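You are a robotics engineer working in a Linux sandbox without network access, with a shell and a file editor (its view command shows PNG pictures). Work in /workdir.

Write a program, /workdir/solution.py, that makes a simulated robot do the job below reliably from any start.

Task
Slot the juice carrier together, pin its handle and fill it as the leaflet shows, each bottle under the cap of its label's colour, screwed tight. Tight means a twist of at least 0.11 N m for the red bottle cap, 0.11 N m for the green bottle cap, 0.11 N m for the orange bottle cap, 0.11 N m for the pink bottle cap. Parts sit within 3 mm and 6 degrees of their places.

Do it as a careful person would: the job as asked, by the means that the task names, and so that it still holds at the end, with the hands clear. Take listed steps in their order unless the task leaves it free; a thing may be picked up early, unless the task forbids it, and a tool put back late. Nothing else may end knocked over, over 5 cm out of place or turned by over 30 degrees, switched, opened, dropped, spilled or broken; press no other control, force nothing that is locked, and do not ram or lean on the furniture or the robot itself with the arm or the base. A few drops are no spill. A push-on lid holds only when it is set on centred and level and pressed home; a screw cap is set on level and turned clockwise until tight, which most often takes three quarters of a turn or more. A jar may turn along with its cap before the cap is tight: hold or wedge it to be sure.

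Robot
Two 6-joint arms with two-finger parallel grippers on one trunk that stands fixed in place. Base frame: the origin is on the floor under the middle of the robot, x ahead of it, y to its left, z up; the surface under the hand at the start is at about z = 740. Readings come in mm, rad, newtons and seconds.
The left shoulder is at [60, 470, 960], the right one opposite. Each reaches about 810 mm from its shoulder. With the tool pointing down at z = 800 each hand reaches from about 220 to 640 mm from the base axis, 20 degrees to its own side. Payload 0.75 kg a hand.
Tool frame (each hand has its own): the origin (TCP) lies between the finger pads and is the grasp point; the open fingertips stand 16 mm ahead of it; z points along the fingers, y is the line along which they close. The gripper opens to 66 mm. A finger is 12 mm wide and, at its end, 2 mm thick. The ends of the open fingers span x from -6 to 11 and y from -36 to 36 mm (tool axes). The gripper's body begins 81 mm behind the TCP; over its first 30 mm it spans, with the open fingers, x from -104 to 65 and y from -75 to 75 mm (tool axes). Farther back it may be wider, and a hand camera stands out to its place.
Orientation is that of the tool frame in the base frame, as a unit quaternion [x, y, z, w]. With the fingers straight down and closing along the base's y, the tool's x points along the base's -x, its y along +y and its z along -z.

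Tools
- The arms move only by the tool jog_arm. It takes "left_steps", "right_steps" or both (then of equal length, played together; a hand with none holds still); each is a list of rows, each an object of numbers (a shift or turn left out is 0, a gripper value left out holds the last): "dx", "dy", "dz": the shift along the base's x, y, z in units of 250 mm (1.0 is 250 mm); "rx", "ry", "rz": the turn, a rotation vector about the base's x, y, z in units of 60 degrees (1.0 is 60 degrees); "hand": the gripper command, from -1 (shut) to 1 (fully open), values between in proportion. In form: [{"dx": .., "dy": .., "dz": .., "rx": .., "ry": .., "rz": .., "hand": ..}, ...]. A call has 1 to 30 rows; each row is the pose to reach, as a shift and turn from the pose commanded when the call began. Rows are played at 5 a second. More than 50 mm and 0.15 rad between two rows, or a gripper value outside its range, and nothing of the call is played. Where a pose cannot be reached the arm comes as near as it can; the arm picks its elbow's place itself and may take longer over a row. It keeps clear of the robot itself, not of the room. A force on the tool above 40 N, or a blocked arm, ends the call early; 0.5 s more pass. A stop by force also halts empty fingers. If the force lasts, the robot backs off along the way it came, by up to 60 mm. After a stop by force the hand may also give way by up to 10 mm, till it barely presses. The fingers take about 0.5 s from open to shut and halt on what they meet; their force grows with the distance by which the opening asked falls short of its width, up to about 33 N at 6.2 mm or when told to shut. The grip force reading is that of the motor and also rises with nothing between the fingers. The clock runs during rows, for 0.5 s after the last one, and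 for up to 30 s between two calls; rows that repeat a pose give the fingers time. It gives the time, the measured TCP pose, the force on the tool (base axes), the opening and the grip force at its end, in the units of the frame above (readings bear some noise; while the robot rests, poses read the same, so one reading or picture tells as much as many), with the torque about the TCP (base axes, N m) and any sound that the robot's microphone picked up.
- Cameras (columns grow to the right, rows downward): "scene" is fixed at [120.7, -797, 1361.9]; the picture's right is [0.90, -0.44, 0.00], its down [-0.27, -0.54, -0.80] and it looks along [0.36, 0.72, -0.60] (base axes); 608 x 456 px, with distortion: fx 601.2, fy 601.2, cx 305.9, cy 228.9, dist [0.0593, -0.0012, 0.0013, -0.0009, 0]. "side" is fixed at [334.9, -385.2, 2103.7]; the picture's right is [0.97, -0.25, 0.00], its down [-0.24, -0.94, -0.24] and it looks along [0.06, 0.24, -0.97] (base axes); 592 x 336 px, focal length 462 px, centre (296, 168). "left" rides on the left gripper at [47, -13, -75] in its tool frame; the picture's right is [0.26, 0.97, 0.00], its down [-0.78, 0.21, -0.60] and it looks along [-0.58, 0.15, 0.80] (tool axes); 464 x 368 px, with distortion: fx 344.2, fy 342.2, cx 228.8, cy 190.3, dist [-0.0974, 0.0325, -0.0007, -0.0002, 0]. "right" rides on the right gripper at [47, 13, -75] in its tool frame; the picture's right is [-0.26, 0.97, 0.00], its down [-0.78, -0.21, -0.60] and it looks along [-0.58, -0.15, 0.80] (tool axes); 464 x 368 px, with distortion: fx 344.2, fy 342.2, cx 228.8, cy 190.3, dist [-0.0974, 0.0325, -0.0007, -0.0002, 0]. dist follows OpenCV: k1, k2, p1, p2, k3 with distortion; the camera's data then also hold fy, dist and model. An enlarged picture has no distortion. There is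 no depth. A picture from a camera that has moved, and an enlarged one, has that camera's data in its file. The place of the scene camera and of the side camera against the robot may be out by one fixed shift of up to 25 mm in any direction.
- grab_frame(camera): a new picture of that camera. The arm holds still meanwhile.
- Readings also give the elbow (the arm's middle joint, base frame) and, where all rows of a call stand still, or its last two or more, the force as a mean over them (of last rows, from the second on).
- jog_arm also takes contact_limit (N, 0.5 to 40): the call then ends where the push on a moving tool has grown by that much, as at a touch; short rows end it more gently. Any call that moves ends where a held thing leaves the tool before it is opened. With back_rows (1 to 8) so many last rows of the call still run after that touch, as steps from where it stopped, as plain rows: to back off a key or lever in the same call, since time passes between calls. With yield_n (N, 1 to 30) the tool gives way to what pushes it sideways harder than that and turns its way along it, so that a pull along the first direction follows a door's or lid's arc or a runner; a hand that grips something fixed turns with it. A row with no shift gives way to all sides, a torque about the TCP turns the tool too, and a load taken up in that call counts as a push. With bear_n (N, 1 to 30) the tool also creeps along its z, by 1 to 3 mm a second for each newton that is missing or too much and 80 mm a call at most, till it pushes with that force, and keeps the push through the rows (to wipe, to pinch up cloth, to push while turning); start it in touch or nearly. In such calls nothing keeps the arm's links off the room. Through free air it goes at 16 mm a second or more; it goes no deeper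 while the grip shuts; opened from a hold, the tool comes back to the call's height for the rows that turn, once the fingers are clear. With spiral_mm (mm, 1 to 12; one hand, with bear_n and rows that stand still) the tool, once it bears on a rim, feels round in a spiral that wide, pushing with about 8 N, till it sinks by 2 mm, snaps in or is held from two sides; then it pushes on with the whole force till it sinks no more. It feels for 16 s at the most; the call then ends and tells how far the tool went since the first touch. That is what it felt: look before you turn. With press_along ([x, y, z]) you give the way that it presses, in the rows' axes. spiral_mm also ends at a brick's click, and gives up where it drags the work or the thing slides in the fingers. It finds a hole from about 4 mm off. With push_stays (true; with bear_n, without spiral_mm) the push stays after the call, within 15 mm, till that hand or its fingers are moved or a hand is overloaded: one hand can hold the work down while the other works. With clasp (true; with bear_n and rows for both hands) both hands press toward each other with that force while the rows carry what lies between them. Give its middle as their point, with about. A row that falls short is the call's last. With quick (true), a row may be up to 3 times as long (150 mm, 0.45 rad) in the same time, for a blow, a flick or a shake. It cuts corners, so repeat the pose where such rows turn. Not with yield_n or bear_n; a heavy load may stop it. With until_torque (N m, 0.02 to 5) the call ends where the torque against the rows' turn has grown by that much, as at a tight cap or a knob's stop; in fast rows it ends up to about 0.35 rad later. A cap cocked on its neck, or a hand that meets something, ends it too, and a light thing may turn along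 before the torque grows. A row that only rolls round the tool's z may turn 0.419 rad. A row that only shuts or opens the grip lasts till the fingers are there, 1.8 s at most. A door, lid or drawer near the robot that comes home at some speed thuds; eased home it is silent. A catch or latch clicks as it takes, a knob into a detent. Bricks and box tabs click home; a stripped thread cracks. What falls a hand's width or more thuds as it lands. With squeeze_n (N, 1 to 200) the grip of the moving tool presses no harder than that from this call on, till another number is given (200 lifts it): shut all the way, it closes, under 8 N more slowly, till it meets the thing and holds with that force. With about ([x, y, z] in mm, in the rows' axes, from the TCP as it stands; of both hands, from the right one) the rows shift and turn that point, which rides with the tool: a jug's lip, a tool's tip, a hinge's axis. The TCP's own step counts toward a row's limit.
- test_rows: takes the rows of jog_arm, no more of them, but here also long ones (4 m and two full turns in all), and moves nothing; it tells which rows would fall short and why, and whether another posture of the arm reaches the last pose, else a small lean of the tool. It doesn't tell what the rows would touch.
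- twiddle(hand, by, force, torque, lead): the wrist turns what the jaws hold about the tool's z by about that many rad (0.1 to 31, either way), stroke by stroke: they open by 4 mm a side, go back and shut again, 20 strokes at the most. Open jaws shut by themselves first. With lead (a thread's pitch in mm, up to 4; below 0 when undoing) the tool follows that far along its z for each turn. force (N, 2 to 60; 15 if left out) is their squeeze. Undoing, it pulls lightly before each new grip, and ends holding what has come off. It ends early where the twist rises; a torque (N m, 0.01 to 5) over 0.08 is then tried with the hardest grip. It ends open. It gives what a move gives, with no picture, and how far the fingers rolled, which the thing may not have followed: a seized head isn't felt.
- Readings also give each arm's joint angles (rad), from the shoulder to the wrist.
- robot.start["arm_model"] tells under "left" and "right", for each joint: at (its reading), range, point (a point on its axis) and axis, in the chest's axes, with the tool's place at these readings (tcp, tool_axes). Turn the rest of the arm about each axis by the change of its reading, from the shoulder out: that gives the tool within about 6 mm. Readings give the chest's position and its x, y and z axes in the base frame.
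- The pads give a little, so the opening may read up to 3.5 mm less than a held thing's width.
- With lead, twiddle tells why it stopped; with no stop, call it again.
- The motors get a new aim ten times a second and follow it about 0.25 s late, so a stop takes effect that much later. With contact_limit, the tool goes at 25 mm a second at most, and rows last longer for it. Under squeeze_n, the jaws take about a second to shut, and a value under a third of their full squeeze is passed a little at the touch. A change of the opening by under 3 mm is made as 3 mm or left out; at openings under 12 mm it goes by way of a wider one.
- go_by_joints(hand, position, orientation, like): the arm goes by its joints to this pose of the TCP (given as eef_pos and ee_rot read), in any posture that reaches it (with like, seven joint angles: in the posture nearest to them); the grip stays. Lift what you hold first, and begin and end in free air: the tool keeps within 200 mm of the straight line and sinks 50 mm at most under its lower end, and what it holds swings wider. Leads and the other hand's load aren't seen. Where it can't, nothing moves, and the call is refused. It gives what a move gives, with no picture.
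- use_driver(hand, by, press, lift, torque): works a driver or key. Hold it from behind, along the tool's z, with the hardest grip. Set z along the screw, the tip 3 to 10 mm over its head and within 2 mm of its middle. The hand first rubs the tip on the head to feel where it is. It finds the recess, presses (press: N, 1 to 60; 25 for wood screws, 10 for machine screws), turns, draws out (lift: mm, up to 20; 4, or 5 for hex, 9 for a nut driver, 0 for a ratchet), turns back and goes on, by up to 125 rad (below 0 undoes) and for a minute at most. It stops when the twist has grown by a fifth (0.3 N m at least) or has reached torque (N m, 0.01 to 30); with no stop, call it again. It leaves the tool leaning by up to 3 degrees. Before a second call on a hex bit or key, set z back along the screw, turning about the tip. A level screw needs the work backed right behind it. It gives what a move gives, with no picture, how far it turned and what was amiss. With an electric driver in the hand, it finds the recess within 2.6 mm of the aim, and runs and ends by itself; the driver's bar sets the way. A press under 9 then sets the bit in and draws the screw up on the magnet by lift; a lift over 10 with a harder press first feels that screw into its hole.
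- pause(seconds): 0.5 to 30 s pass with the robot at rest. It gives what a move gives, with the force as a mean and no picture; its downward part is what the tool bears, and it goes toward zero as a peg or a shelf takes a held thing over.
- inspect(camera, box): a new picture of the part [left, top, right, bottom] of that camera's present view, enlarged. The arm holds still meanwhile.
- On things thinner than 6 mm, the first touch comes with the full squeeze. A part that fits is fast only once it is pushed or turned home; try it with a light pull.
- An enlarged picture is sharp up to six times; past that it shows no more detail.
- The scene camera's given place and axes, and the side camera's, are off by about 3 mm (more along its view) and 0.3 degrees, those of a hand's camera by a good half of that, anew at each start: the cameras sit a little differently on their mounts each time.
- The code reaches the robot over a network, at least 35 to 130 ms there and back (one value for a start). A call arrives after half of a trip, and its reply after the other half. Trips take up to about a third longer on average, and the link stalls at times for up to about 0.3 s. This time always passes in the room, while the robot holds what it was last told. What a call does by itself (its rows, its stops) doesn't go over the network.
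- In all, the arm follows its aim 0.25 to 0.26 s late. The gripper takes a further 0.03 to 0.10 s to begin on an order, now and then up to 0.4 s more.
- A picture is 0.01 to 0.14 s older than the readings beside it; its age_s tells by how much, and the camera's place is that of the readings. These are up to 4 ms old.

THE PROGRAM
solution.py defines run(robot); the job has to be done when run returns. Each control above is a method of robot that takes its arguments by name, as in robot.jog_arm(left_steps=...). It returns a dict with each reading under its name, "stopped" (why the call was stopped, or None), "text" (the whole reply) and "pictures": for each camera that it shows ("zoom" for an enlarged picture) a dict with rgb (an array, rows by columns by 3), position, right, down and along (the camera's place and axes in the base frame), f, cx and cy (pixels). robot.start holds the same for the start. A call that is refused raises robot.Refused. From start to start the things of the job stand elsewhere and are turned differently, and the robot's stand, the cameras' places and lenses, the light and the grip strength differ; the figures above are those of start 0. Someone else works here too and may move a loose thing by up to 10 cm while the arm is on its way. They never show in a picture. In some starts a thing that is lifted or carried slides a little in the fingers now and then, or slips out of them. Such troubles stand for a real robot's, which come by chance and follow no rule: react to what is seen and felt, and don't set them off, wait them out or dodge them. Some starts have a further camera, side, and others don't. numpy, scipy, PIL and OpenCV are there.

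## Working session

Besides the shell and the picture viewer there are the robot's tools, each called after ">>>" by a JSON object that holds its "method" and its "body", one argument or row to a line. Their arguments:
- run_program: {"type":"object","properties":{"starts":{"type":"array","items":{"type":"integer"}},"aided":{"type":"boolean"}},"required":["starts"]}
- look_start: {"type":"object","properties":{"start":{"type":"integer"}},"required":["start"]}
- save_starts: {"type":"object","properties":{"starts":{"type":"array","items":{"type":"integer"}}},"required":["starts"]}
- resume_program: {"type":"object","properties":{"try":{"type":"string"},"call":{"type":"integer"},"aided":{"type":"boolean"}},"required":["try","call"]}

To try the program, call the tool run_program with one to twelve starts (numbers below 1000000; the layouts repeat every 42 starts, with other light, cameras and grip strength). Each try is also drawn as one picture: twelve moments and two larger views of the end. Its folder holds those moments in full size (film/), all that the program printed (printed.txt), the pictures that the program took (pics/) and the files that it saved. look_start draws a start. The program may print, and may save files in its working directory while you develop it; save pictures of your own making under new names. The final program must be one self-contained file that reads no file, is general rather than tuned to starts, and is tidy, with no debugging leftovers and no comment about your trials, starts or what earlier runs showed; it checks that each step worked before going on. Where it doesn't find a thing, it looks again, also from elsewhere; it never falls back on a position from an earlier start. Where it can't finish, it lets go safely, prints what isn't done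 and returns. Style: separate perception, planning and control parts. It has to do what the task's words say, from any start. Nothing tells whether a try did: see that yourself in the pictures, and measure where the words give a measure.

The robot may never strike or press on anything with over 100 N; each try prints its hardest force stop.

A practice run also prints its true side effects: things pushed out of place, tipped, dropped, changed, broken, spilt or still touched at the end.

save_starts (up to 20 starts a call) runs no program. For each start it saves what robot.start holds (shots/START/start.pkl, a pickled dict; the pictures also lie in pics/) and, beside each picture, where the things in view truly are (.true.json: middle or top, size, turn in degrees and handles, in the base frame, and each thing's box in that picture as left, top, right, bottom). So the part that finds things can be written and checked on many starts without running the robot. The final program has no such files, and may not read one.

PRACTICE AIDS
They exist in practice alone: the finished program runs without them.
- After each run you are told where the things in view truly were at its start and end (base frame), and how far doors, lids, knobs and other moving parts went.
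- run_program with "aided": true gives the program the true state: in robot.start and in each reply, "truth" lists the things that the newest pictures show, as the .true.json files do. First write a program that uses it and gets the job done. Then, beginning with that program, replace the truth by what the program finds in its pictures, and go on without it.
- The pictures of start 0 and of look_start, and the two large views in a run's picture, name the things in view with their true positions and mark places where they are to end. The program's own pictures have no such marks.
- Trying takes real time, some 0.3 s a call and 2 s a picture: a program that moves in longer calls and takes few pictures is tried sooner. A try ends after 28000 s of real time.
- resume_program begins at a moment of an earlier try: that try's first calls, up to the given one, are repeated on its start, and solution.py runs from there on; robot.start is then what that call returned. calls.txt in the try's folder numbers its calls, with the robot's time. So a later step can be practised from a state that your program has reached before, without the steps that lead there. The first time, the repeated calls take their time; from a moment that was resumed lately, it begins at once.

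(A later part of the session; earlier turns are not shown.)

>>> {"method": "run_program", "body": {
  "starts": [2,3,15,16,20,9],
  "aided": true
}}

```text
start 2: the program ran to its end; ended at 2731 s after 1860 calls; force stops 0; side effects: none; picture: runs/035_start2/film.png
truly, at the start (base frame, mm): carrier floor middle [473.0, 105.0, 762.0], turned -94.0 degrees; cross board middle [387.0, 330.0, 775.0], turned -90.0 degrees; cross board middle [421.0, 330.0, 775.0], turned -90.0 degrees; cross board middle [455.0, 330.0, 775.0], turned -90.0 degrees; side board middle [489.0, 331.0, 770.0], turned -90.0 degrees; side board middle [523.0, 331.0, 770.0], turned -90.0 degrees; handle board middle [557.0, 331.0, 814.0], turned -90.0 degrees; locking pin middle [595.0, -4.0, 748.0], turned 136.0 degrees; locking pin middle [348.0, 163.0, 748.0], turned 131.0 degrees; pomegranate juice bottle middle [415.0, -91.0, 788.0], turned -172.0 degrees; apple juice bottle middle [542.0, -178.0, 788.0], turned -66.0 degrees; orange juice bottle middle [418.0, -173.0, 788.0], turned 43.0 degrees; raspberry juice bottle middle [620.0, -186.0, 788.0], turned 113.0 degrees; red bottle cap middle [579.0, -108.0, 747.0], turned -177.0 degrees; green bottle cap middle [627.0, 126.0, 747.0], turned 83.0 degrees; orange bottle cap middle [337.0, 29.0, 747.0], turned 83.0 degrees
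truly, at the end (base frame, mm): carrier floor middle [395.0, -65.0, 762.0], turned -138.0 degrees; cross board middle [433.0, -31.0, 778.0], turned 132.0 degrees; cross board middle [395.0, -65.0, 778.0], turned 132.0 degrees; cross board middle [356.0, -100.0, 778.0], turned 132.0 degrees; side board middle [360.0, -27.0, 782.0], turned -138.0 degrees; side board middle [430.0, -104.0, 782.0], turned -138.0 degrees; handle board middle [395.0, -65.0, 826.0], turned -138.0 degrees; locking pin middle [327.0, -116.0, 771.0], turned -138.0 degrees; locking pin middle [451.0, -2.0, 771.0], turned -137.0 degrees; pomegranate juice bottle middle [398.0, -28.0, 805.0], turned 95.0 degrees; apple juice bottle middle [358.0, -63.0, 805.0], turned 30.0 degrees; orange juice bottle middle [431.0, -67.0, 805.0], turned -111.0 degrees; raspberry juice bottle middle [394.0, -102.0, 805.0], turned 83.0 degrees; red bottle cap middle [398.0, -28.0, 848.0], turned 113.0 degrees; green bottle cap middle [358.0, -63.0, 848.0], turned 63.0 degrees; orange bottle cap middle [431.0, -67.0, 849.0], turned -151.0 degrees
== end call 1860 t 2730.8 real 3336

start 3: the program ran to its end; ended at 3076 s after 2246 calls; force stops 1, the hardest at 42 N; side effects: none; picture: runs/035_start3/film.png
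truly, at the start (base frame, mm): carrier floor middle [541.0, 28.0, 762.0], turned -83.0 degrees; cross board middle [414.0, 279.0, 775.0], turned -91.0 degrees; cross board middle [448.0, 278.0, 775.0], turned -91.0 degrees; cross board middle [482.0, 278.0, 775.0], turned -91.0 degrees; side board middle [516.0, 278.0, 770.0], turned -91.0 degrees; side board middle [550.0, 277.0, 770.0], turned -91.0 degrees; handle board middle [584.0, 277.0, 814.0], turned -91.0 degrees; locking pin middle [416.0, -101.0, 748.0], turned -43.0 degrees; locking pin middle [362.0, 232.0, 748.0], turned -134.0 degrees; pomegranate juice bottle middle [613.0, -139.0, 788.0], turned -2.0 degrees; apple juice bottle middle [672.0, -13.0, 788.0], turned 129.0 degrees; orange juice bottle middle [610.0, -223.0, 788.0], turned -168.0 degrees; raspberry juice bottle middle [412.0, 97.0, 788.0], turned -12.0 degrees; red bottle cap middle [676.0, -93.0, 747.0], turned -93.0 degrees; green bottle cap middle [488.0, -193.0, 747.0], turned 161.0 degrees; orange bottle cap middle [549.0, -140.0, 747.0], turned -140.0 degrees
truly, at the end (base frame, mm): carrier floor middle [413.0, -178.0, 762.0], turned -83.0 degrees; cross board middle [407.0, -126.0, 778.0], turned 7.0 degrees; cross board middle [413.0, -177.0, 778.0], turned -173.0 degrees; cross board middle [420.0, -229.0, 778.0], turned 7.0 degrees; side board middle [361.0, -184.0, 782.0], turned -83.0 degrees; side board middle [465.0, -171.0, 782.0], turned -83.0 degrees; handle board middle [413.0, -177.0, 826.0], turned -83.0 degrees; locking pin middle [416.0, -262.0, 771.0], turned -82.0 degrees; locking pin middle [394.0, -95.0, 771.0], turned -83.0 degrees; pomegranate juice bottle middle [383.0, -155.0, 805.0], turned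 -146.0 degrees; apple juice bottle middle [390.0, -207.0, 805.0], turned 38.0 degrees; orange juice bottle middle [435.0, -149.0, 805.0], turned 76.0 degrees; raspberry juice bottle middle [443.0, -201.0, 805.0], turned 98.0 degrees; red bottle cap middle [383.0, -155.0, 849.0], turned -45.0 degrees; green bottle cap middle [390.0, -207.0, 849.0], turned -176.0 degrees; orange bottle cap middle [435.0, -149.0, 848.0], turned -122.0 degrees
== end call 2246 t 3075.5 real 3753

start 15: the program ran to its end; ended at 3044 s after 2138 calls; force stops 0; side effects: none; picture: runs/035_start15/film.png
truly, at the start (base frame, mm): carrier floor middle [559.0, -1.0, 762.0], turned -86.0 degrees; cross board middle [440.0, 226.0, 775.0], turned -88.0 degrees; cross board middle [474.0, 227.0, 775.0], turned -88.0 degrees; cross board middle [508.0, 228.0, 775.0], turned -88.0 degrees; side board middle [542.0, 230.0, 770.0], turned -88.0 degrees; side board middle [576.0, 231.0, 770.0], turned -88.0 degrees; handle board middle [610.0, 232.0, 814.0], turned -88.0 degrees; locking pin middle [422.0, -116.0, 748.0], turned 63.0 degrees; locking pin middle [676.0, 107.0, 748.0], turned 115.0 degrees; pomegranate juice bottle middle [590.0, -293.0, 788.0], turned 86.0 degrees; apple juice bottle middle [713.0, -303.0, 788.0], turned 63.0 degrees; orange juice bottle middle [644.0, -178.0, 788.0], turned -7.0 degrees; raspberry juice bottle middle [374.0, -383.0, 788.0], turned 145.0 degrees; red bottle cap middle [528.0, -172.0, 747.0], turned 2.0 degrees; green bottle cap middle [425.0, -167.0, 747.0], turned -11.0 degrees; orange bottle cap middle [377.0, -225.0, 747.0], turned 72.0 degrees
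truly, at the end (base frame, mm): carrier floor middle [398.0, -161.0, 762.0], turned -85.0 degrees; cross board middle [394.0, -109.0, 778.0], turned -175.0 degrees; cross board middle [398.0, -161.0, 778.0], turned -175.0 degrees; cross board middle [403.0, -213.0, 778.0], turned -175.0 degrees; side board middle [346.0, -166.0, 782.0], turned -85.0 degrees; side board middle [450.0, -157.0, 782.0], turned -85.0 degrees; handle board middle [399.0, -161.0, 826.0], turned -85.0 degrees; locking pin middle [383.0, -78.0, 771.0], turned -86.0 degrees; locking pin middle [396.0, -246.0, 771.0], turned -85.0 degrees; pomegranate juice bottle middle [370.0, -136.0, 805.0], turned -111.0 degrees; apple juice bottle middle [374.0, -189.0, 805.0], turned -131.0 degrees; orange juice bottle middle [423.0, -133.0, 805.0], turned -114.0 degrees; raspberry juice bottle middle [426.0, -185.0, 805.0], turned -16.0 degrees; red bottle cap middle [370.0, -136.0, 848.0], turned -128.0 degrees; green bottle cap middle [374.0, -189.0, 848.0], turned -160.0 degrees; orange bottle cap middle [423.0, -133.0, 849.0], turned 24.0 degrees
== end call 2138 t 3043.9 real 3562

start 16: the program ran to its end; ended at 2749 s after 1923 calls; force stops 0; side effects: none; picture: runs/035_start16/film.png
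truly, at the start (base frame, mm): carrier floor middle [486.0, -45.0, 762.0], turned 80.0 degrees; cross board middle [462.0, 190.0, 775.0], turned -89.0 degrees; cross board middle [496.0, 191.0, 775.0], turned -89.0 degrees; cross board middle [530.0, 192.0, 775.0], turned -89.0 degrees; side board middle [564.0, 192.0, 770.0], turned -89.0 degrees; side board middle [598.0, 193.0, 770.0], turned -89.0 degrees; handle board middle [632.0, 194.0, 814.0], turned -89.0 degrees; locking pin middle [649.0, -67.0, 748.0], turned -134.0 degrees; locking pin middle [507.0, -257.0, 748.0], turned 134.0 degrees; pomegranate juice bottle middle [614.0, -157.0, 788.0], turned 106.0 degrees; apple juice bottle middle [302.0, -372.0, 788.0], turned 107.0 degrees; orange juice bottle middle [338.0, -132.0, 788.0], turned 17.0 degrees; raspberry juice bottle middle [626.0, -327.0, 788.0], turned 50.0 degrees; red bottle cap middle [381.0, -199.0, 747.0], turned 113.0 degrees; green bottle cap middle [343.0, -44.0, 747.0], turned 164.0 degrees; orange bottle cap middle [569.0, -249.0, 747.0], turned 99.0 degrees
truly, at the end (base frame, mm): carrier floor middle [392.0, -66.0, 762.0], turned -146.0 degrees; cross board middle [435.0, -37.0, 778.0], turned 124.0 degrees; cross board middle [392.0, -66.0, 778.0], turned 124.0 degrees; cross board middle [349.0, -95.0, 778.0], turned 124.0 degrees; side board middle [363.0, -23.0, 782.0], turned 34.0 degrees; side board middle [421.0, -110.0, 782.0], turned 34.0 degrees; handle board middle [392.0, -67.0, 826.0], turned 34.0 degrees; locking pin middle [317.0, -106.0, 771.0], turned -146.0 degrees; locking pin middle [457.0, -12.0, 771.0], turned -145.0 degrees; pomegranate juice bottle middle [398.0, -31.0, 805.0], turned -125.0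 degrees; apple juice bottle middle [354.0, -60.0, 805.0], turned 131.0 degrees; orange juice bottle middle [427.0, -74.0, 805.0], turned -120.0 degrees; raspberry juice bottle middle [384.0, -104.0, 805.0], turned 34.0 degrees; red bottle cap middle [398.0, -31.0, 848.0], turned -52.0 degrees; green bottle cap middle [354.0, -60.0, 849.0], turned 37.0 degrees; orange bottle cap middle [427.0, -74.0, 849.0], turned -139.0 degrees
== end call 1923 t 2749.3 real 3302

start 20: the program ran to its end; ended at 1673 s after 1113 calls; force stops 0; side effects: ca apple on the floor; picture: runs/035_start20/film.png
truly, at the start (base frame, mm): carrier floor middle [505.0, 49.0, 762.0], turned -91.0 degrees; cross board middle [358.0, 296.0, 775.0], turned -93.0 degrees; cross board middle [391.0, 294.0, 775.0], turned -93.0 degrees; cross board middle [425.0, 292.0, 775.0], turned -93.0 degrees; side board middle [459.0, 290.0, 770.0], turned -93.0 degrees; side board middle [493.0, 288.0, 770.0], turned -93.0 degrees; handle board middle [527.0, 286.0, 814.0], turned -93.0 degrees; locking pin middle [331.0, 113.0, 748.0], turned -61.0 degrees; locking pin middle [625.0, -51.0, 748.0], turned -178.0 degrees; pomegranate juice bottle middle [403.0, -136.0, 788.0], turned -129.0 degrees; apple juice bottle middle [308.0, 18.0, 788.0], turned -49.0 degrees; orange juice bottle middle [364.0, -205.0, 788.0], turned -87.0 degrees; raspberry juice bottle middle [618.0, 173.0, 788.0], turned -165.0 degrees; red bottle cap middle [510.0, -208.0, 747.0], turned -96.0 degrees; green bottle cap middle [625.0, 15.0, 747.0], turned -131.0 degrees; orange bottle cap middle [590.0, -274.0, 747.0], turned -22.0 degrees
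truly, at the end (base frame, mm): carrier floor middle [388.0, 56.0, 762.0], turned -32.0 degrees; cross board middle [344.0, 84.0, 778.0], turned -122.0 degrees; cross board middle [388.0, 56.0, 778.0], turned -122.0 degrees; cross board middle [432.0, 28.0, 778.0], turned -122.0 degrees; side board middle [360.0, 12.0, 782.0], turned -32.0 degrees; side board middle [416.0, 100.0, 782.0], turned -32.0 degrees; handle board middle [388.0, 56.0, 826.0], turned -32.0 degrees; locking pin middle [312.0, 94.0, 771.0], turned -34.0 degrees; locking pin middle [454.0, 3.0, 771.0], turned -35.0 degrees; pomegranate juice bottle middle [351.0, 48.0, 805.0], turned 177.0 degrees; apple juice bottle middle [263.0, -183.0, 19.0], turned 112.0 degrees; orange juice bottle middle [382.0, 90.0, 805.0], turned -147.0 degrees; raspberry juice bottle middle [424.0, 63.0, 805.0], turned 95.0 degrees; red bottle cap middle [510.0, -208.0, 747.0], turned -96.0 degrees; green bottle cap middle [295.0, -15.0, 747.0], turned 124.0 degrees; orange bottle cap middle [590.0, -274.0, 747.0], turned -22.0 degrees
FAILED standing the green bottle in its cell <run_path>.Trouble: the green bottle is nowhere to be seen
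== end call 1113 t 1672.8 real 1721

start 9: the program ran to its end; ended at 2765 s after 1920 calls; force stops 0; side effects: none; picture: runs/035_start9/film.png
truly, at the start (base frame, mm): carrier floor middle [492.0, -85.0, 762.0], turned -95.0 degrees; cross board middle [380.0, 181.0, 775.0], turned -89.0 degrees; cross board middle [414.0, 182.0, 775.0], turned -89.0 degrees; cross board middle [448.0, 182.0, 775.0], turned -89.0 degrees; side board middle [482.0, 183.0, 770.0], turned -89.0 degrees; side board middle [516.0, 184.0, 770.0], turned -89.0 degrees; handle board middle [550.0, 184.0, 814.0], turned -89.0 degrees; locking pin middle [443.0, -264.0, 748.0], turned -179.0 degrees; locking pin middle [625.0, 37.0, 748.0], turned -18.0 degrees; pomegranate juice bottle middle [726.0, -289.0, 788.0], turned 60.0 degrees; apple juice bottle middle [318.0, -55.0, 788.0], turned 152.0 degrees; orange juice bottle middle [344.0, -373.0, 788.0], turned 160.0 degrees; raspberry juice bottle middle [545.0, -282.0, 788.0], turned 139.0 degrees; red bottle cap middle [305.0, -163.0, 747.0], turned -169.0 degrees; green bottle cap middle [590.0, -353.0, 747.0], turned -45.0 degrees; orange bottle cap middle [364.0, -138.0, 747.0], turned 33.0 degrees
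truly, at the end (base frame, mm): carrier floor middle [393.0, -67.0, 762.0], turned -141.0 degrees; cross board middle [433.0, -35.0, 778.0], turned -50.0 degrees; cross board middle [393.0, -68.0, 778.0], turned -50.0 degrees; cross board middle [353.0, -101.0, 778.0], turned -51.0 degrees; side board middle [360.0, -27.0, 782.0], turned 40.0 degrees; side board middle [426.0, -108.0, 782.0], turned 39.0 degrees; handle board middle [393.0, -68.0, 826.0], turned 40.0 degrees; locking pin middle [452.0, -7.0, 771.0], turned -140.0 degrees; locking pin middle [323.0, -114.0, 771.0], turned -140.0 degrees; pomegranate juice bottle middle [398.0, -30.0, 805.0], turned -139.0 degrees; apple juice bottle middle [357.0, -64.0, 805.0], turned -170.0 degrees; orange juice bottle middle [430.0, -72.0, 805.0], turned 32.0 degrees; raspberry juice bottle middle [389.0, -104.0, 805.0], turned 101.0 degrees; red bottle cap middle [398.0, -30.0, 848.0], turned 150.0 degrees; green bottle cap middle [357.0, -64.0, 848.0], turned -27.0 degrees; orange bottle cap middle [430.0, -72.0, 849.0], turned -129.0 degrees
== end call 1920 t 2765.3 real 3388
```

```bash
cd /workdir; cat /tmp/d3.txt | cut -c1-420; for s in 2 3 15 16 9 20; do echo "--- $s"; grep -E "TROUBLE|AUDIT|CHECK|FAILED" runs/035_start$s/log.txt | cut -c1-700; done
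```

```text
0 [425 -112 -86] | =>[391 -100 -84]r0.4 l1.8 r2.2 r2.6 l2.5 l3.9 l1.3 | (red bottle r1.1) =>[408 -227 -68]r0.8 r1.5 <r> <r> | (pin l1.6) r1.4 <r> <r> | r1.5 r0.7 r0.7 r0.8 r1.6 r2.9w45 r1.6 r2.8w40 r1.9 r2.7w35 r1.6 r2.8w45 <r> <r> extra 4 108s
1 [560 22 174] | (pink bottle r1.3) (green cap r1.7) =>[404 27 173]l1.5 l1.1 l0.8 l0.6 l2.4 l3.4 l1.1 | (orange bottle r1.4) =>[389 -20 -126]r1.6 l1.1 <l> <l> | (green cap r2.8) =>[438 -4 -155]r0.8 l2.0 <r> <l> | =>[387 -51 -138]r0.8 r0.7 r0.5 r1.1 r1.3 r2.2 r2.9w40 r1.8 r2.5w40 r2.7 l2.5w50 r1.8 r2.7w40 <l> <r> extra 8 190s
5 [445 -53 -91] | (green bottle r0.9) =>[407 -18 -179]r1.0 l1.6 l1.1 l0.8 l2.4 l4.3 l1.1 | =>[423 -101 -46]r1.8 l2.2 <r> <r> | (green bottle r1.0) r3.7 <r> <r> | =>[391 -81 -122]r0.8 r1.4 r0.7 r0.7 r0.5 r1.8 r3.2w30 r1.6 r2.5w40 r1.5 l2.5w45 r1.4 r2.5w40 <l> <r> extra 5 107s
6 [437 -43 -87] | =>[409 -5 -104]r0.5 l0.9 l1.0 l1.3 l2.3 l3.7 l0.9 | l2.8 <l> <l> | (pin r4.5) r1.5 <r> <r> | (pink bottle r1.3) =>[438 -246 -88]r1.5 r0.7 r0.7 r1.7 r0.6 r2.0 r2.9w45 r1.5 r2.8w40 r1.8 r2.6w35 r1.8 r2.8w45 <r> !! OutOfReach('the pin cannot be reached') =>[408 -224 -88]r0.3 extra 5 94s
7 [568 74 179] | (red bottle r1.7) (pin l1.6) =>[430 91 179]l1.3 l0.9 l0.7 l0.6 l2.4 l3.3 l0.6 | (orange bottle r1.4) =>[445 26 -153]l5.8 =>[444 26 -120]r1.1 l1.2 <l> <l> | r2.2 <r> <r> | (orange bottle r1.4) (red bottle r2.0) (green bottle r2.5) (pink cap r3.6) (red cap l4.7) =>[398 -163 -92]r1.6 r0.8 r1.5 r0.8 r1.1 r1.8 r3.2w30 r2.5 r2.8w40 l3.0 r2.5w50 r2.8 r2.6w35 <r> <r> extra 12 96s
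8 [477 -44 -86] | =>[403 -36 167]r1.3 l2.4 l1.3 l0.8 l2.4 l3.8 l1.1 | =>[420 -86 -56]r1.4 r1.1 <l> <r> | (pin r2.4) r1.0 <r> <r> | =>[418 -197 -85]r0.9 r0.8 r0.6 r1.3 r0.7 (orange cap l2.2) r1.7 r3.2w35 r2.7 r2.9w45 r1.7 r2.6w35 (green cap l3.7) r1.5 r2.6w40 <r> <r> extra 6 79s
11 [370 48 -91] | l0.7 l0.7 l0.8 l2.5 l3.3 l0.4 | (pin r3.1) l2.2 <l> <l> | (pin l5.0) r3.5 <r> <r> | (pink bottle r1.4) (red bottle l3.5) =>[343 -133 -77]r1.4 r0.7 r0.9 l2.1 r2.8 r1.9 r2.9w40 r2.3 r2.7w40 r1.8 r2.6w40 r1.6 r2.8w35 <r> !! OutOfReach('the pin cannot be reached') =>[359 -162 -76]r0.3 extra 6 90s
13 [441 32 -88] | l0.8 l1.0 l1.4 l2.3 l3.4 l0.8 | l1.3 <l> <l> | (pink bottle r0.9) r1.4 <r> <r> | =>[409 -164 -88]r1.9 r0.8 r0.6 r1.0 r4.4 r2.0 r3.4w30 r1.5 r2.8w40 r1.4 r2.5w45 r1.8 r2.8w35 <r> !! OutOfReach('the pin cannot be reached') =>[377 -163 -73]r0.3 extra 3 95s
14 [573 -92 -116] | (pink cap l1.8) (pin l2.1) =>[432 -5 -175]r1.4 l1.5 l1.0 l0.8 l2.4 l4.8 l1.8 | =>[462 -35 -85]r1.4 l1.4 <l> <l> | (pin l4.4) r1.6 <r> <r> | (green bottle r2.2) (pink bottle r1.0) (red cap r3.7) =>[399 -182 -85]r1.4 r0.8 r0.6 r0.9 r1.0 r2.1 r3.3w35 (pink cap l1.5) r1.9 r2.9w40 r2.8 r2.6w45 r1.4 r2.6w40 <r> <r> extra 10 73s
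17 [490 -137 -92] | (orange bottle r1.2) (red bottle r1.2) =>[379 -146 -78]r0.8 r2.0 r2.6 r3.2 l2.7 l4.5 l2.4 | r3.3 <l> <r> | r5.0 <r> <r> | r0.8 r1.6 r0.6 r0.6 r1.9 r3.3w30 r1.5 r2.8w40 r2.1 r2.6w35 r1.4 r2.8w45 <r> <r> extra 3 56s
18 [517 69 -92] | =>[494 109 -91]l0.8 l0.8 l0.8 l0.9 l2.3 l3.4 l0.6 | (pin r1.8) l1.6 <l> <l> | =>[490 44 -91]l1.1 (red bottle r1.2) r1.3 <r> <r> | (orange cap l3.2) (red cap l2.0) (green cap l2.4) =>[367 -132 -75]l2.1 r1.9 r1.1 r0.5 r1.9 (orange cap l1.6) r1.8 r3.3w35 r2.0 r2.9w45 l2.8 r2.6w35 l3.9 r2.6w40 <r> <r> extra 9 110s
19 [434 31 -85] | l0.9 l1.1 l1.5 l2.6 l3.5 l0.6 | l3.2 <l> <l> | r3.3 (red bottle r1.0) <r> <r> | (green cap r2.3) =>[387 -68 -130]r1.5 r1.6 r0.6 r0.8 l1.1 r1.8 r3.2w30 r1.4 r2.6w45 r1.7 l2.5w50 l1.7 r2.6w35 <l> <r> extra 3 87s
21 [391 -102 -93] | r1.6 r1.9 r1.9 l2.5 l4.5 l1.5 | =>[377 -130 -80]r0.4 r2.6 <l> <r> | (pin r3.2) (red bottle r1.1) r1.6 <r> <r> | r2.0 r1.3 r0.5 r0.6 r1.6 r3.4w30 r1.6 r2.9w40 r1.5 r2.6w50 r1.5 r2.6w40 <r> <r> extra 3 100s
22 [530 -24 -91] | (pin r2.2) =>[426 14 -91]r1.2 l0.8 l1.0 l1.4 l2.4 l3.5 l0.7 | (pin r2.2) l1.4 <l> <l> | (orange bottle r1.1) r3.9 <r> <r> | =>[385 -98 -120]r1.2 r0.6 r0.5 r0.7 r0.5 r1.8 r3.1w35 r1.9 r2.7w40 l1.7 r2.5w50 r1.4 r2.5w40 <l> <r> extra 5 90s
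23 [521 12 -177] | =>[475 59 -177]l1.0 l1.4 l0.9 l0.7 l2.4 l3.6 l1.9 | (pin r2.2) =>[442 28 -118]r3.1 l1.1 <l> <l> | r1.2 <r> <r> | =>[397 -16 -148]r1.0 r1.0 r0.9 r2.4 r1.3 r1.6 r3.1w35 r1.4 r2.6w40 l1.5 l2.4w50 r1.7 l2.6w35 <l> <r> extra 4 89s
24 [415 -60 -162] | =>[437 -51 -71]r1.0 l1.5 r2.9 !! OutOfReach('the place for the cross is out of reach') (green cap r2.3) (red cap r2.4) =>[277 -68 78]r1.6 l0.7 l2.7 l3.8 l0.6 | r2.5 <r> <r> | l2.7 <l> <l> | r0.5 r0.8 r0.6 r0.5 r1.6 r2.4w45 r1.4 r2.6w35 r1.5 r2.5w45 r1.8 r2.7w35 <r> <l> extra 4 70s
25 [450 11 -89] | l0.9 l1.2 l1.9 l2.4 l3.6 l0.9 | l2.0 <l> <l> | r3.1 <r> <r> | =>[359 -52 -118]r1.6 r1.2 r0.6 r0.6 r0.6 r1.6 r3.4w30 r1.4 r2.6w35 r1.6 l2.5w45 r1.5 r2.6w35 <l> <r> extra 1 73s
26 [506 -65 -91] | (red cap r1.7) =>[343 -34 -91]r1.2 l0.7 l1.0 l1.8 l2.5 l3.3 l1.1 | l2.7 <l> <l> | =>[395 -67 -61]r0.5 r2.3 <r> <r> | =>[393 -83 -121]r0.8 r1.8 r0.6 r0.7 r0.9 r1.6 r3.2w30 r2.0 r2.6w40 r1.5 l2.5w45 r1.5 r2.5w40 <l> <r> extra 4 77s
27 [430 80 -95] | l0.8 l0.8 l0.8 l2.3 l3.3 l0.5 | (pin l1.3) l1.4 <l> <l> | (pin r1.4) r1.3 <r> <r> | =>[377 76 -50]l0.7 (orange bottle r1.6) l0.7 l2.1 r0.9 r0.7 l1.6 l2.4w45 l2.8 l2.9w35 r1.8 l2.4w45 l1.9 r2.7w35 <l> <r> extra 4 80s
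28 [433 53 9] | l0.9 l0.9 l0.9 l2.6 l3.3 l0.6 | r3.7 <l> <r> | =>[343 44 -51]l0.9 (pin l4.1) r1.6 (orange bottle r1.1) <r> <r> | =>[391 45 -37]l0.6 (orange bottle r1.3) l0.7 (pink bottle r2.9) l0.9 r0.7 r0.7 (orange cap r2.4) l1.7 l2.4w45 l1.7 l3.0w35 r1.6 r2.5w45 r1.6 r2.6w40 <l> <r> extra 7 91s
30 [495 -56 -87] | (green bottle r1.4) (green cap r1.5) =>[427 -38 167]r1.3 l3.5 l1.6 l0.9 l2.4 l4.1 l1.2 | =>[444 -51 -73]r1.4 l1.6 <l> <l> | (pink bottle r0.9) r1.2 <r> <r> | (pink bottle r1.3) =>[414 -164 -71]r1.0 r1.1 r0.8 r1.8 r0.6 r2.1 r3.4w30 r2.1 r3.2w30 r1.5 r2.6w40 r1.5 r2.7w40 <r> <r> extra 7 87s
31 [490 -96 -93] | (pin r1.6) =>[369 -129 -77]r0.9 r2.1 r2.7 r3.1 l2.6 l3.8 l1.4 | r2.7 <l> <r> | (orange bottle r1.2) r1.8 <r> <r> | r1.0 r0.7 r0.5 r2.6 r1.9 r3.3w30 r1.8 r2.9w40 r2.4 r2.5w50 r1.4 r2.6w35 <r> <r> extra 3 70s
--- 2
AUDIT cross boa [-0.  -0.7  1. ] y0 t0 | cross boa [0. 0. 1.] y1 t0 | cross boa [0.  0.7 1. ] y0 t0 | side boar [ 0.7 -0.   1. ] y0 t0 | side boar [0.3 0.1 1. ] y1 t0 | handle bo [0. 0. 1.] y0 t0 | locking p [0.5 0.3 0.8] y1 t2 | locking p [ 0.4 -1.5  0.8] y1 t15
AUDIT cross boa [1.  0.2 1. ] y0 t0 | cross boa [0. 0. 1.] y0 t0 | cross boa [ 0.4 -0.1  1. ] y0 t0 | side boar [0.6 0.3 1. ] y0 t0 | side boar [0.1 0.4 1. ] y0 t0 | handle bo [0. 0. 1.] y0 t1 | locking p [-0.  -0.4  0.8] y2 t15 | locking p [ 0.2 -1.4  0.8] y1 t15 | pomegrana [-1.   0.5  1.2] y0 t0 | apple jui [ 0.2 -0.2  1.2] y0 t0 | orange ju [ 0.6 -0.4  1.2] y0 t0 | raspberry [-0.5  0.8  1.2] y0 t0 | red bottl [-1.   0.5 -0.5] y0 t0 | green bot [ 0.2 -0.2 -0.5] y0 t0 | orange bo [ 0.6 -0.4  0.5] y0 t0
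CHECK orange [ 0.1 -0.3]
CHECK pink [-0.8  0.2]
CHECK red [-1.2  0.5]
CHECK green [-0.2 -1.4]
AUDIT cross boa [1.  0.2 1. ] y0 t0 | cross boa [0. 0. 1.] y0 t0 | cross boa [ 0.4 -0.1  1. ] y0 t0 | side boar [0.6 0.3 1. ] y0 t0 | side boar [0.1 0.4 1. ] y0 t0 | handle bo [0. 0. 1.] y0 t1 | locking p [0.7 0.3 0.8] y0 t2 | locking p [ 0.2 -1.4  0.8] y1 t3 | pomegrana [-1.   0.5  1.2] y0 t0 | apple jui [ 0.2 -0.2  1.2] y0 t0 | orange ju [ 0.6 -0.4  1.2] y0 t0 | raspberry [-0.5  0.8  1.2] y0 t0 | red bottl [-1.   0.5 -0.5] y0 t0 | green bot [ 0.2 -0.2 -0.5] y0 t0 | orange bo [ 0.6 -0.4  0.5] y0 t0
--- 3
AUDIT cross boa [0.5 0.7 1. ] y0 t0 | cross boa [0. 0. 1.] y0 t0 | cross boa [0.3 0.4 1. ] y0 t0 | side boar [0.3 0.6 1. ] y0 t0 | side boar [-0.4  0.3  1. ] y0 t0 | handle bo [0. 0. 1.] y0 t0 | locking p [0.6 0.1 0.8] y0 t2 | locking p [ 0.4 -0.4  0.8] y1 t15
TROUBLE 0 Trouble('the red cap does not go in') 1286 (transfer) (put)
TROUBLE 0 Trouble('the pink bottle does not stand in the middle of its cell') 2034 (carry_out) (centre_bottle)
AUDIT cross boa [-0.6 -0.2  1. ] y0 t0 | cross boa [0. 0. 1.] y0 t0 | cross boa [-0.4  0.1  1. ] y0 t0 | side boar [0.1 0.4 1. ] y0 t2 | side boar [-0.2  0.6  1. ] y0 t0 | handle bo [0. 0. 1.] y0 t0 | locking p [-0.6 -1.2  0.8] y-2 t15 | locking p [-0.6 -1.4  0.8] y0 t15 | pomegrana [-1.2 -0.6  1.2] y0 t0 | apple jui [-0.7  0.6  1.2] y0 t0 | orange ju [-0.3 -0.8  1.2] y0 t0 | raspberry [-1.   1.3  1.2] y0 t0 | red bottl [-1.2 -0.6  0.5] y0 t0 | green bot [-0.7  0.6  0.5] y0 t0 | orange bo [-0.3 -0.8 -0.5] y0 t0
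TROUBLE 0 OutOfReach('the pin cannot be reached') 2145 (seat_pin) (reach)
CHECK orange [ 0.4 -1. ]
CHECK pink [0.3 0.5]
CHECK red [ 0.1 -1.1]
CHECK green [-0.7 -0.3]
AUDIT cross boa [-0.3  0.4  1. ] y0 t0 | cross boa [-1.   0.1  1. ] y0 t0 | cross boa [-0.5  0.7  1. ] y0 t0 | side boar [-0.4 -0.3  1. ] y0 t0 | side boar [-0.6  0.5  1. ] y0 t0 | handle bo [-1.   0.1  1. ] y0 t0 | locking p [-0.3  0.6  0.8] y1 t3 | locking p [-0.7 -0.8  0.8] y0 t3 | pomegrana [-0.5 -1.   1.2] y0 t0 | apple jui [-0.  -0.4  1.2] y0 t0 | orange ju [-0.1 -0.6  1.2] y0 t0 | raspberry [0.5 1.  1.2] y0 t0 | red bottl [-0.5 -1.   0.5] y0 t0 | green bot [-0.  -0.4  0.5] y0 t0 | orange bo [-0.1 -0.6 -0.5] y0 t0
--- 15
AUDIT cross boa [-1.   0.2  1. ] y0 t1 | cross boa [-1.4 -0.2  1. ] y0 t1 | cross boa [-1.2  0.2  1. ] y0 t1 | side boar [-0.4  0.4  1. ] y0 t0 | side boar [-0.4  0.2  1. ] y0 t0 | handle bo [-1.4 -0.2  1. ] y0 t0 | locking p [-1.1 -2.   0.8] y1 t15 | locking p [-0.3 -1.   0.8] y0 t2
AUDIT cross boa [-0.2  0.5  1. ] y0 t0 | cross boa [0. 0. 1.] y0 t0 | cross boa [0.2 0.4 1. ] y0 t0 | side boar [ 0.4 -0.2  1. ] y0 t0 | side boar [0.5 0.2 1. ] y0 t0 | handle bo [0.1 1.  1. ] y0 t0 | locking p [ 0.8 -1.9  0.8] y1 t15 | locking p [ 0.5 -1.5  0.8] y-2 t15 | pomegrana [-1.3  1.3  1.2] y0 t0 | apple jui [-0.2 -0.3  1.2] y0 t0 | orange ju [1.3 1.3 1.2] y0 t0 | raspberry [ 0.3 -0.2  1.2] y0 t0 | red bottl [-1.3  1.3 -0.5] y0 t0 | green bot [-0.2 -0.3 -0.5] y0 t0 | orange bo [1.3 1.3 0.5] y0 t0
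CHECK orange [0.3 0.7]
CHECK pink [-0.4 -0.5]
CHECK red [-1.5 -0.4]
CHECK green [-0.5 -0.7]
AUDIT cross boa [-0.2  0.5  1. ] y0 t0 | cross boa [0. 0. 1.] y0 t0 | cross boa [0.2 0.4 1. ] y0 t0 | side boar [ 0.4 -0.2  1. ] y0 t0 | side boar [0.5 0.2 1. ] y0 t0 | handle bo [0.1 1.  1. ] y0 t0 | locking p [0.  0.2 0.8] y-1 t4 | locking p [ 0.5 -1.5  0.8] y0 t3 | pomegrana [-1.3  0.3  1.2] y0 t0 | apple jui [-0.2 -0.3  1.2] y0 t0 | orange ju [0.3 1.3 1.2] y0 t0 | raspberry [ 0.3 -0.2  1.2] y0 t0 | red bottl [-1.3  0.3 -0.5] y0 t0 | green bot [-0.2 -0.3 -0.5] y0 t0 | orange bo [0.3 1.3 0.5] y0 t0
--- 16
AUDIT cross boa [0.8 0.4 1. ] y0 t0 | cross boa [ 1.  -0.1  1. ] y0 t0 | cross boa [0.3 0.5 1. ] y0 t0 | side boar [ 0.5 -0.3  1. ] y0 t0 | side boar [0.5 0.2 1. ] y0 t0 | handle bo [ 1.  -0.1  1. ] y0 t0 | locking p [0.6 0.  0.8] y0 t3 | locking p [ 0.6 -1.4  0.8] y0 t15
AUDIT cross boa [0.1 0.  1. ] y0 t0 | cross boa [0. 0. 1.] y0 t0 | cross boa [ 0.7 -0.6  1. ] y0 t0 | side boar [ 0.8 -0.4  1. ] y0 t0 | side boar [0.6 0.7 1. ] y0 t0 | handle bo [0.6 0.8 1. ] y0 t0 | locking p [-0.  -1.7  0.8] y-1 t15 | locking p [-0.1 -0.5  0.8] y0 t15 | pomegrana [0.6 0.9 1.2] y0 t0 | apple jui [ 0.8 -0.5  1.2] y0 t0 | orange ju [0.6 0.8 1.2] y0 t0 | raspberry [1.3 0.2 1.2] y0 t0 | red bottl [ 0.6  0.9 -0.5] y0 t0 | green bot [ 0.8 -0.5  0.5] y0 t0 | orange bo [0.6 0.8 0.5] y0 t0
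CHECK orange [ 0.9 -0.1]
CHECK pink [1.4 0.3]
CHECK red [1.3 0.1]
CHECK green [ 1.6 -0.8]
AUDIT cross boa [0.1 0.  1. ] y0 t0 | cross boa [0. 0. 1.] y0 t0 | cross boa [-0.1 -0.   1. ] y0 t0 | side boar [-0.   0.1  1. ] y0 t0 | side boar [0.6 0.7 1. ] y0 t0 | handle bo [0.6 0.8 1. ] y0 t0 | locking p [ 0.5 -0.9  0.8] y0 t2 | locking p [-0.1 -0.5  0.8] y1 t2 | pomegrana [1.5 0.3 1.2] y0 t0 | apple jui [ 2.1 -0.2  1.2] y0 t0 | orange ju [1.5 0.2 1.2] y0 t0 | raspberry [1.9 1.  1.2] y0 t0 | red bottl [ 1.5  0.3 -0.5] y0 t0 | green bot [ 2.1 -0.2  0.5] y0 t0 | orange bo [1.5 0.2 0.5] y0 t0
--- 9
AUDIT cross boa [-0.6  0.2  1. ] y-1 t0 | cross boa [0. 0. 1.] y-1 t0 | cross boa [ 0.  -0.9  1. ] y-1 t0 | side boar [-0.9 -0.   1. ] y-1 t0 | side boar [0.9 0.  1. ] y0 t0 | handle bo [-0.6 -0.8  1. ] y0 t0 | locking p [ 0.2 -0.2  0.8] y-1 t5 | locking p [ 0.3 -2.4  0.8] y-1 t2
AUDIT cross boa [0.8 1.2 1. ] y-1 t0 | cross boa [0.6 0.8 1. ] y-1 t0 | cross boa [0.5 0.3 1. ] y0 t0 | side boar [-0.4  0.1  1. ] y0 t2 | side boar [1.1 0.6 1. ] y0 t0 | handle bo [0.6 0.8 1. ] y0 t0 | locking p [ 0.2 -0.1  0.8] y0 t15 | locking p [ 0.6 -1.7  0.8] y1 t15 | pomegrana [-1.6  0.9  1.2] y0 t0 | apple jui [-0.4  0.6  1.2] y0 t0 | orange ju [0.9 1.6 1.2] y0 t0 | raspberry [ 0.8 -0.2  1.2] y0 t0 | red bottl [-1.6  0.9 -0.5] y0 t0 | green bot [-0.4  0.6 -0.5] y0 t0 | orange bo [0.9 1.6 0.5] y0 t0
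CHECK orange [0.6 0.5]
CHECK pink [ 0.6 -0.1]
CHECK red [-1.7  0. ]
CHECK green [-0.2 -0.5]
AUDIT cross boa [0.8 0.3 1. ] y1 t0 | cross boa [0.6 0.8 1. ] y1 t0 | cross boa [0.5 1.3 1. ] y0 t0 | side boar [0.5 0.1 1. ] y1 t1 | side boar [0.2 0.6 1. ] y0 t0 | handle bo [0.6 0.8 1. ] y1 t0 | locking p [ 0.4 -1.6  0.8] y1 t2 | locking p [-0.   0.4  0.8] y1 t2 | pomegrana [-1.2  0.4  1.2] y0 t0 | apple jui [0.1 1.  1.2] y0 t0 | orange ju [0.4 1.2 1.2] y0 t0 | raspberry [0.4 0.2 1.2] y0 t0 | red bottl [-1.2  0.4 -0.5] y0 t0 | green bot [ 0.1  1.  -0.5] y0 t0 | orange bo [0.4 1.2 0.5] y0 t0
--- 20
TROUBLE 0 Missing('the green bottle is not where it should be') 525 (follow) (send)
AUDIT cross boa [-0.5  0.7  1. ] y0 t0 | cross boa [-0.3  1.   1. ] y0 t0 | cross boa [-0.1  1.2  1. ] y0 t0 | side boar [-0.   0.8  1. ] y0 t0 | side boar [-0.3  0.2  1. ] y0 t0 | handle bo [-0.  0.  1.] y0 t0 | locking p [-1.  -1.4  0.8] y1 t15 | locking p [ 0.2 -0.9  0.8] y0 t3
TROUBLE 0 Trouble('the green bottle is nowhere to be seen') 917 (transfer) (relocate)
TROUBLE 1 Trouble('the green bottle is nowhere to be seen') 966 (transfer) (relocate)
TROUBLE 2 Trouble('the green bottle is nowhere to be seen') 1015 (transfer) (relocate)
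TROUBLE 3 Trouble('the green bottle is nowhere to be seen') 1064 (transfer) (relocate)
TROUBLE 4 Trouble('the green bottle is nowhere to be seen') 1113 (transfer) (relocate)
```

```bash
cd /workdir && awk '/== step 16/,0' runs/035_start20/log.txt | cut -c1-260 | head -70
```

```text
== step 16 standing the green bottle in its cell call 874 t 1262.8 real 1415
plan green bottle (right 3.02 20.00 42 0.00 [])
#79 c881 sight green bottle right+scene+side m0.43/147 [0.8 4.6 0.3 | 0.1 -0.1 0.0] sd [0.5 0.3 0.7] colour 0.00
#80 c887 relocate green bottle scene+side+scene sure 0.42
#81 c889 relocate green bottle right sure 0.19
#82 c892 relocate green bottle left sure 0.12
#83 c895 relocate green bottle right sure 0.00
#84 c898 relocate green bottle left sure 0.00
#85 c906 relocate green bottle left+left+left sure 0.00
#86 c917 relocate green bottle right+right+right sure 0.00
TROUBLE 0 Trouble('the green bottle is nowhere to be seen') 917 (transfer) (relocate)
#87 c922 relocate floor scene+side+scene m0.00/0 [0.3 0.2 0.0 | 0.0 0.0 0.0] sd [0. 0. 0.] sure 0.95
plan green bottle (right 3.02 20.00 42 0.00 [])
#88 c930 sight green bottle right+scene+side m0.40/142 [0.2 5.0 0.2 | 0.1 -0.0 0.0] sd [0.5 0.3 0.7] colour 0.00
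#89 c936 relocate green bottle scene+side+scene sure 0.22
#90 c938 relocate green bottle right sure 0.00
#91 c941 relocate green bottle left sure 0.00
#92 c944 relocate green bottle right sure 0.00
#93 c947 relocate green bottle left sure 0.00
#94 c955 relocate green bottle left+left+left sure 0.00
#95 c966 relocate green bottle right+right+right sure 0.00
TROUBLE 1 Trouble('the green bottle is nowhere to be seen') 966 (transfer) (relocate)
#96 c971 relocate floor scene+side+scene m0.00/0 [-0.0 0.0 0.0 | 0.0 0.0 -0.0] sd [0. 0. 0.] sure 0.95
plan green bottle (right 3.02 20.00 42 0.00 [])
#97 c979 sight green bottle right+scene+side m0.43/176 [1.5 4.0 -0.3 | 0.1 -0.2 0.0] sd [0.5 0.3 0.7] colour 0.22
#98 c985 relocate green bottle scene+side+scene sure 0.39
#99 c987 relocate green bottle right sure 0.19
#100 c990 relocate green bottle left sure 0.12
#101 c993 relocate green bottle right sure 0.00
#102 c996 relocate green bottle left sure 0.00
#103 c1004 relocate green bottle left+left+left sure 0.00
#104 c1015 relocate green bottle right+right+right sure 0.00
TROUBLE 2 Trouble('the green bottle is nowhere to be seen') 1015 (transfer) (relocate)
#105 c1020 relocate floor scene+side+scene m0.00/0 [0.0 0.0 0.0 | 0.0 0.0 0.0] sd [0. 0. 0.] sure 0.95
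plan green bottle (right 3.02 20.00 42 0.00 [])
#106 c1028 sight green bottle right+scene+side m0.40/160 [1.1 5.6 0.4 | 0.1 -0.1 0.0] sd [0.5 0.3 0.7] colour 0.00
#107 c1034 relocate green bottle scene+side+scene sure 0.37
#108 c1036 relocate green bottle right sure 0.17
#109 c1039 relocate green bottle left sure 0.11
#110 c1042 relocate green bottle right sure 0.00
#111 c1045 relocate green bottle left sure 0.00
#112 c1053 relocate green bottle left+left+left sure 0.00
#113 c1064 relocate green bottle right+right+right sure 0.00
TROUBLE 3 Trouble('the green bottle is nowhere to be seen') 1064 (transfer) (relocate)
#114 c1069 relocate floor scene+side+scene m0.00/0 [-0.0 -0.0 0.0 | 0.0 0.0 -0.0] sd [0. 0. 0.] sure 0.95
plan green bottle (right 3.02 20.00 42 0.00 [])
#115 c1077 sight green bottle right+scene+side m0.41/151 [1.1 5.6 0.4 | 0.1 -0.0 0.0] sd [0.5 0.3 0.7] colour 0.00
#116 c1083 relocate green bottle scene+side+scene sure 0.40
#117 c1085 relocate green bottle right sure 0.21
#118 c1088 relocate green bottle left sure 0.13
#119 c1091 relocate green bottle right sure 0.00
#120 c1094 relocate green bottle left sure 0.00
#121 c1102 relocate green bottle left+left+left sure 0.00
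#122 c1113 relocate green bottle right+right+right sure 0.00
TROUBLE 4 Trouble('the green bottle is nowhere to be seen') 1113 (transfer) (relocate)
Traceback (most recent call last):
  File "solution.py", line 3221, in run
    try: job.carry_out(step,*arguments)
         ~~~~~~~~~~~~~^^^^^^^^^^^^^^^^^
  File "solution.py", line 2693, in carry_out
    raise trouble
  File "solution.py", line 2689, in carry_out
    return step(*arguments)
  File "solution.py", line 3053, in fit_bottle
    self.bring(bottle, self.scene.carrier, CELLS[colour])
    ~~~~~~~~~~^^^^^^^^^^^^^^^^^^^^^^^^^^^^^^^^^^^^^^^^^^^
  File "solution.py", line 2978, in bring
    arm = self.transfer(part, lambda: berth_for(part.kind, host.T, place), host)
  File "solution.py", line 2908, in transfer
    self.relocate(thing)
```

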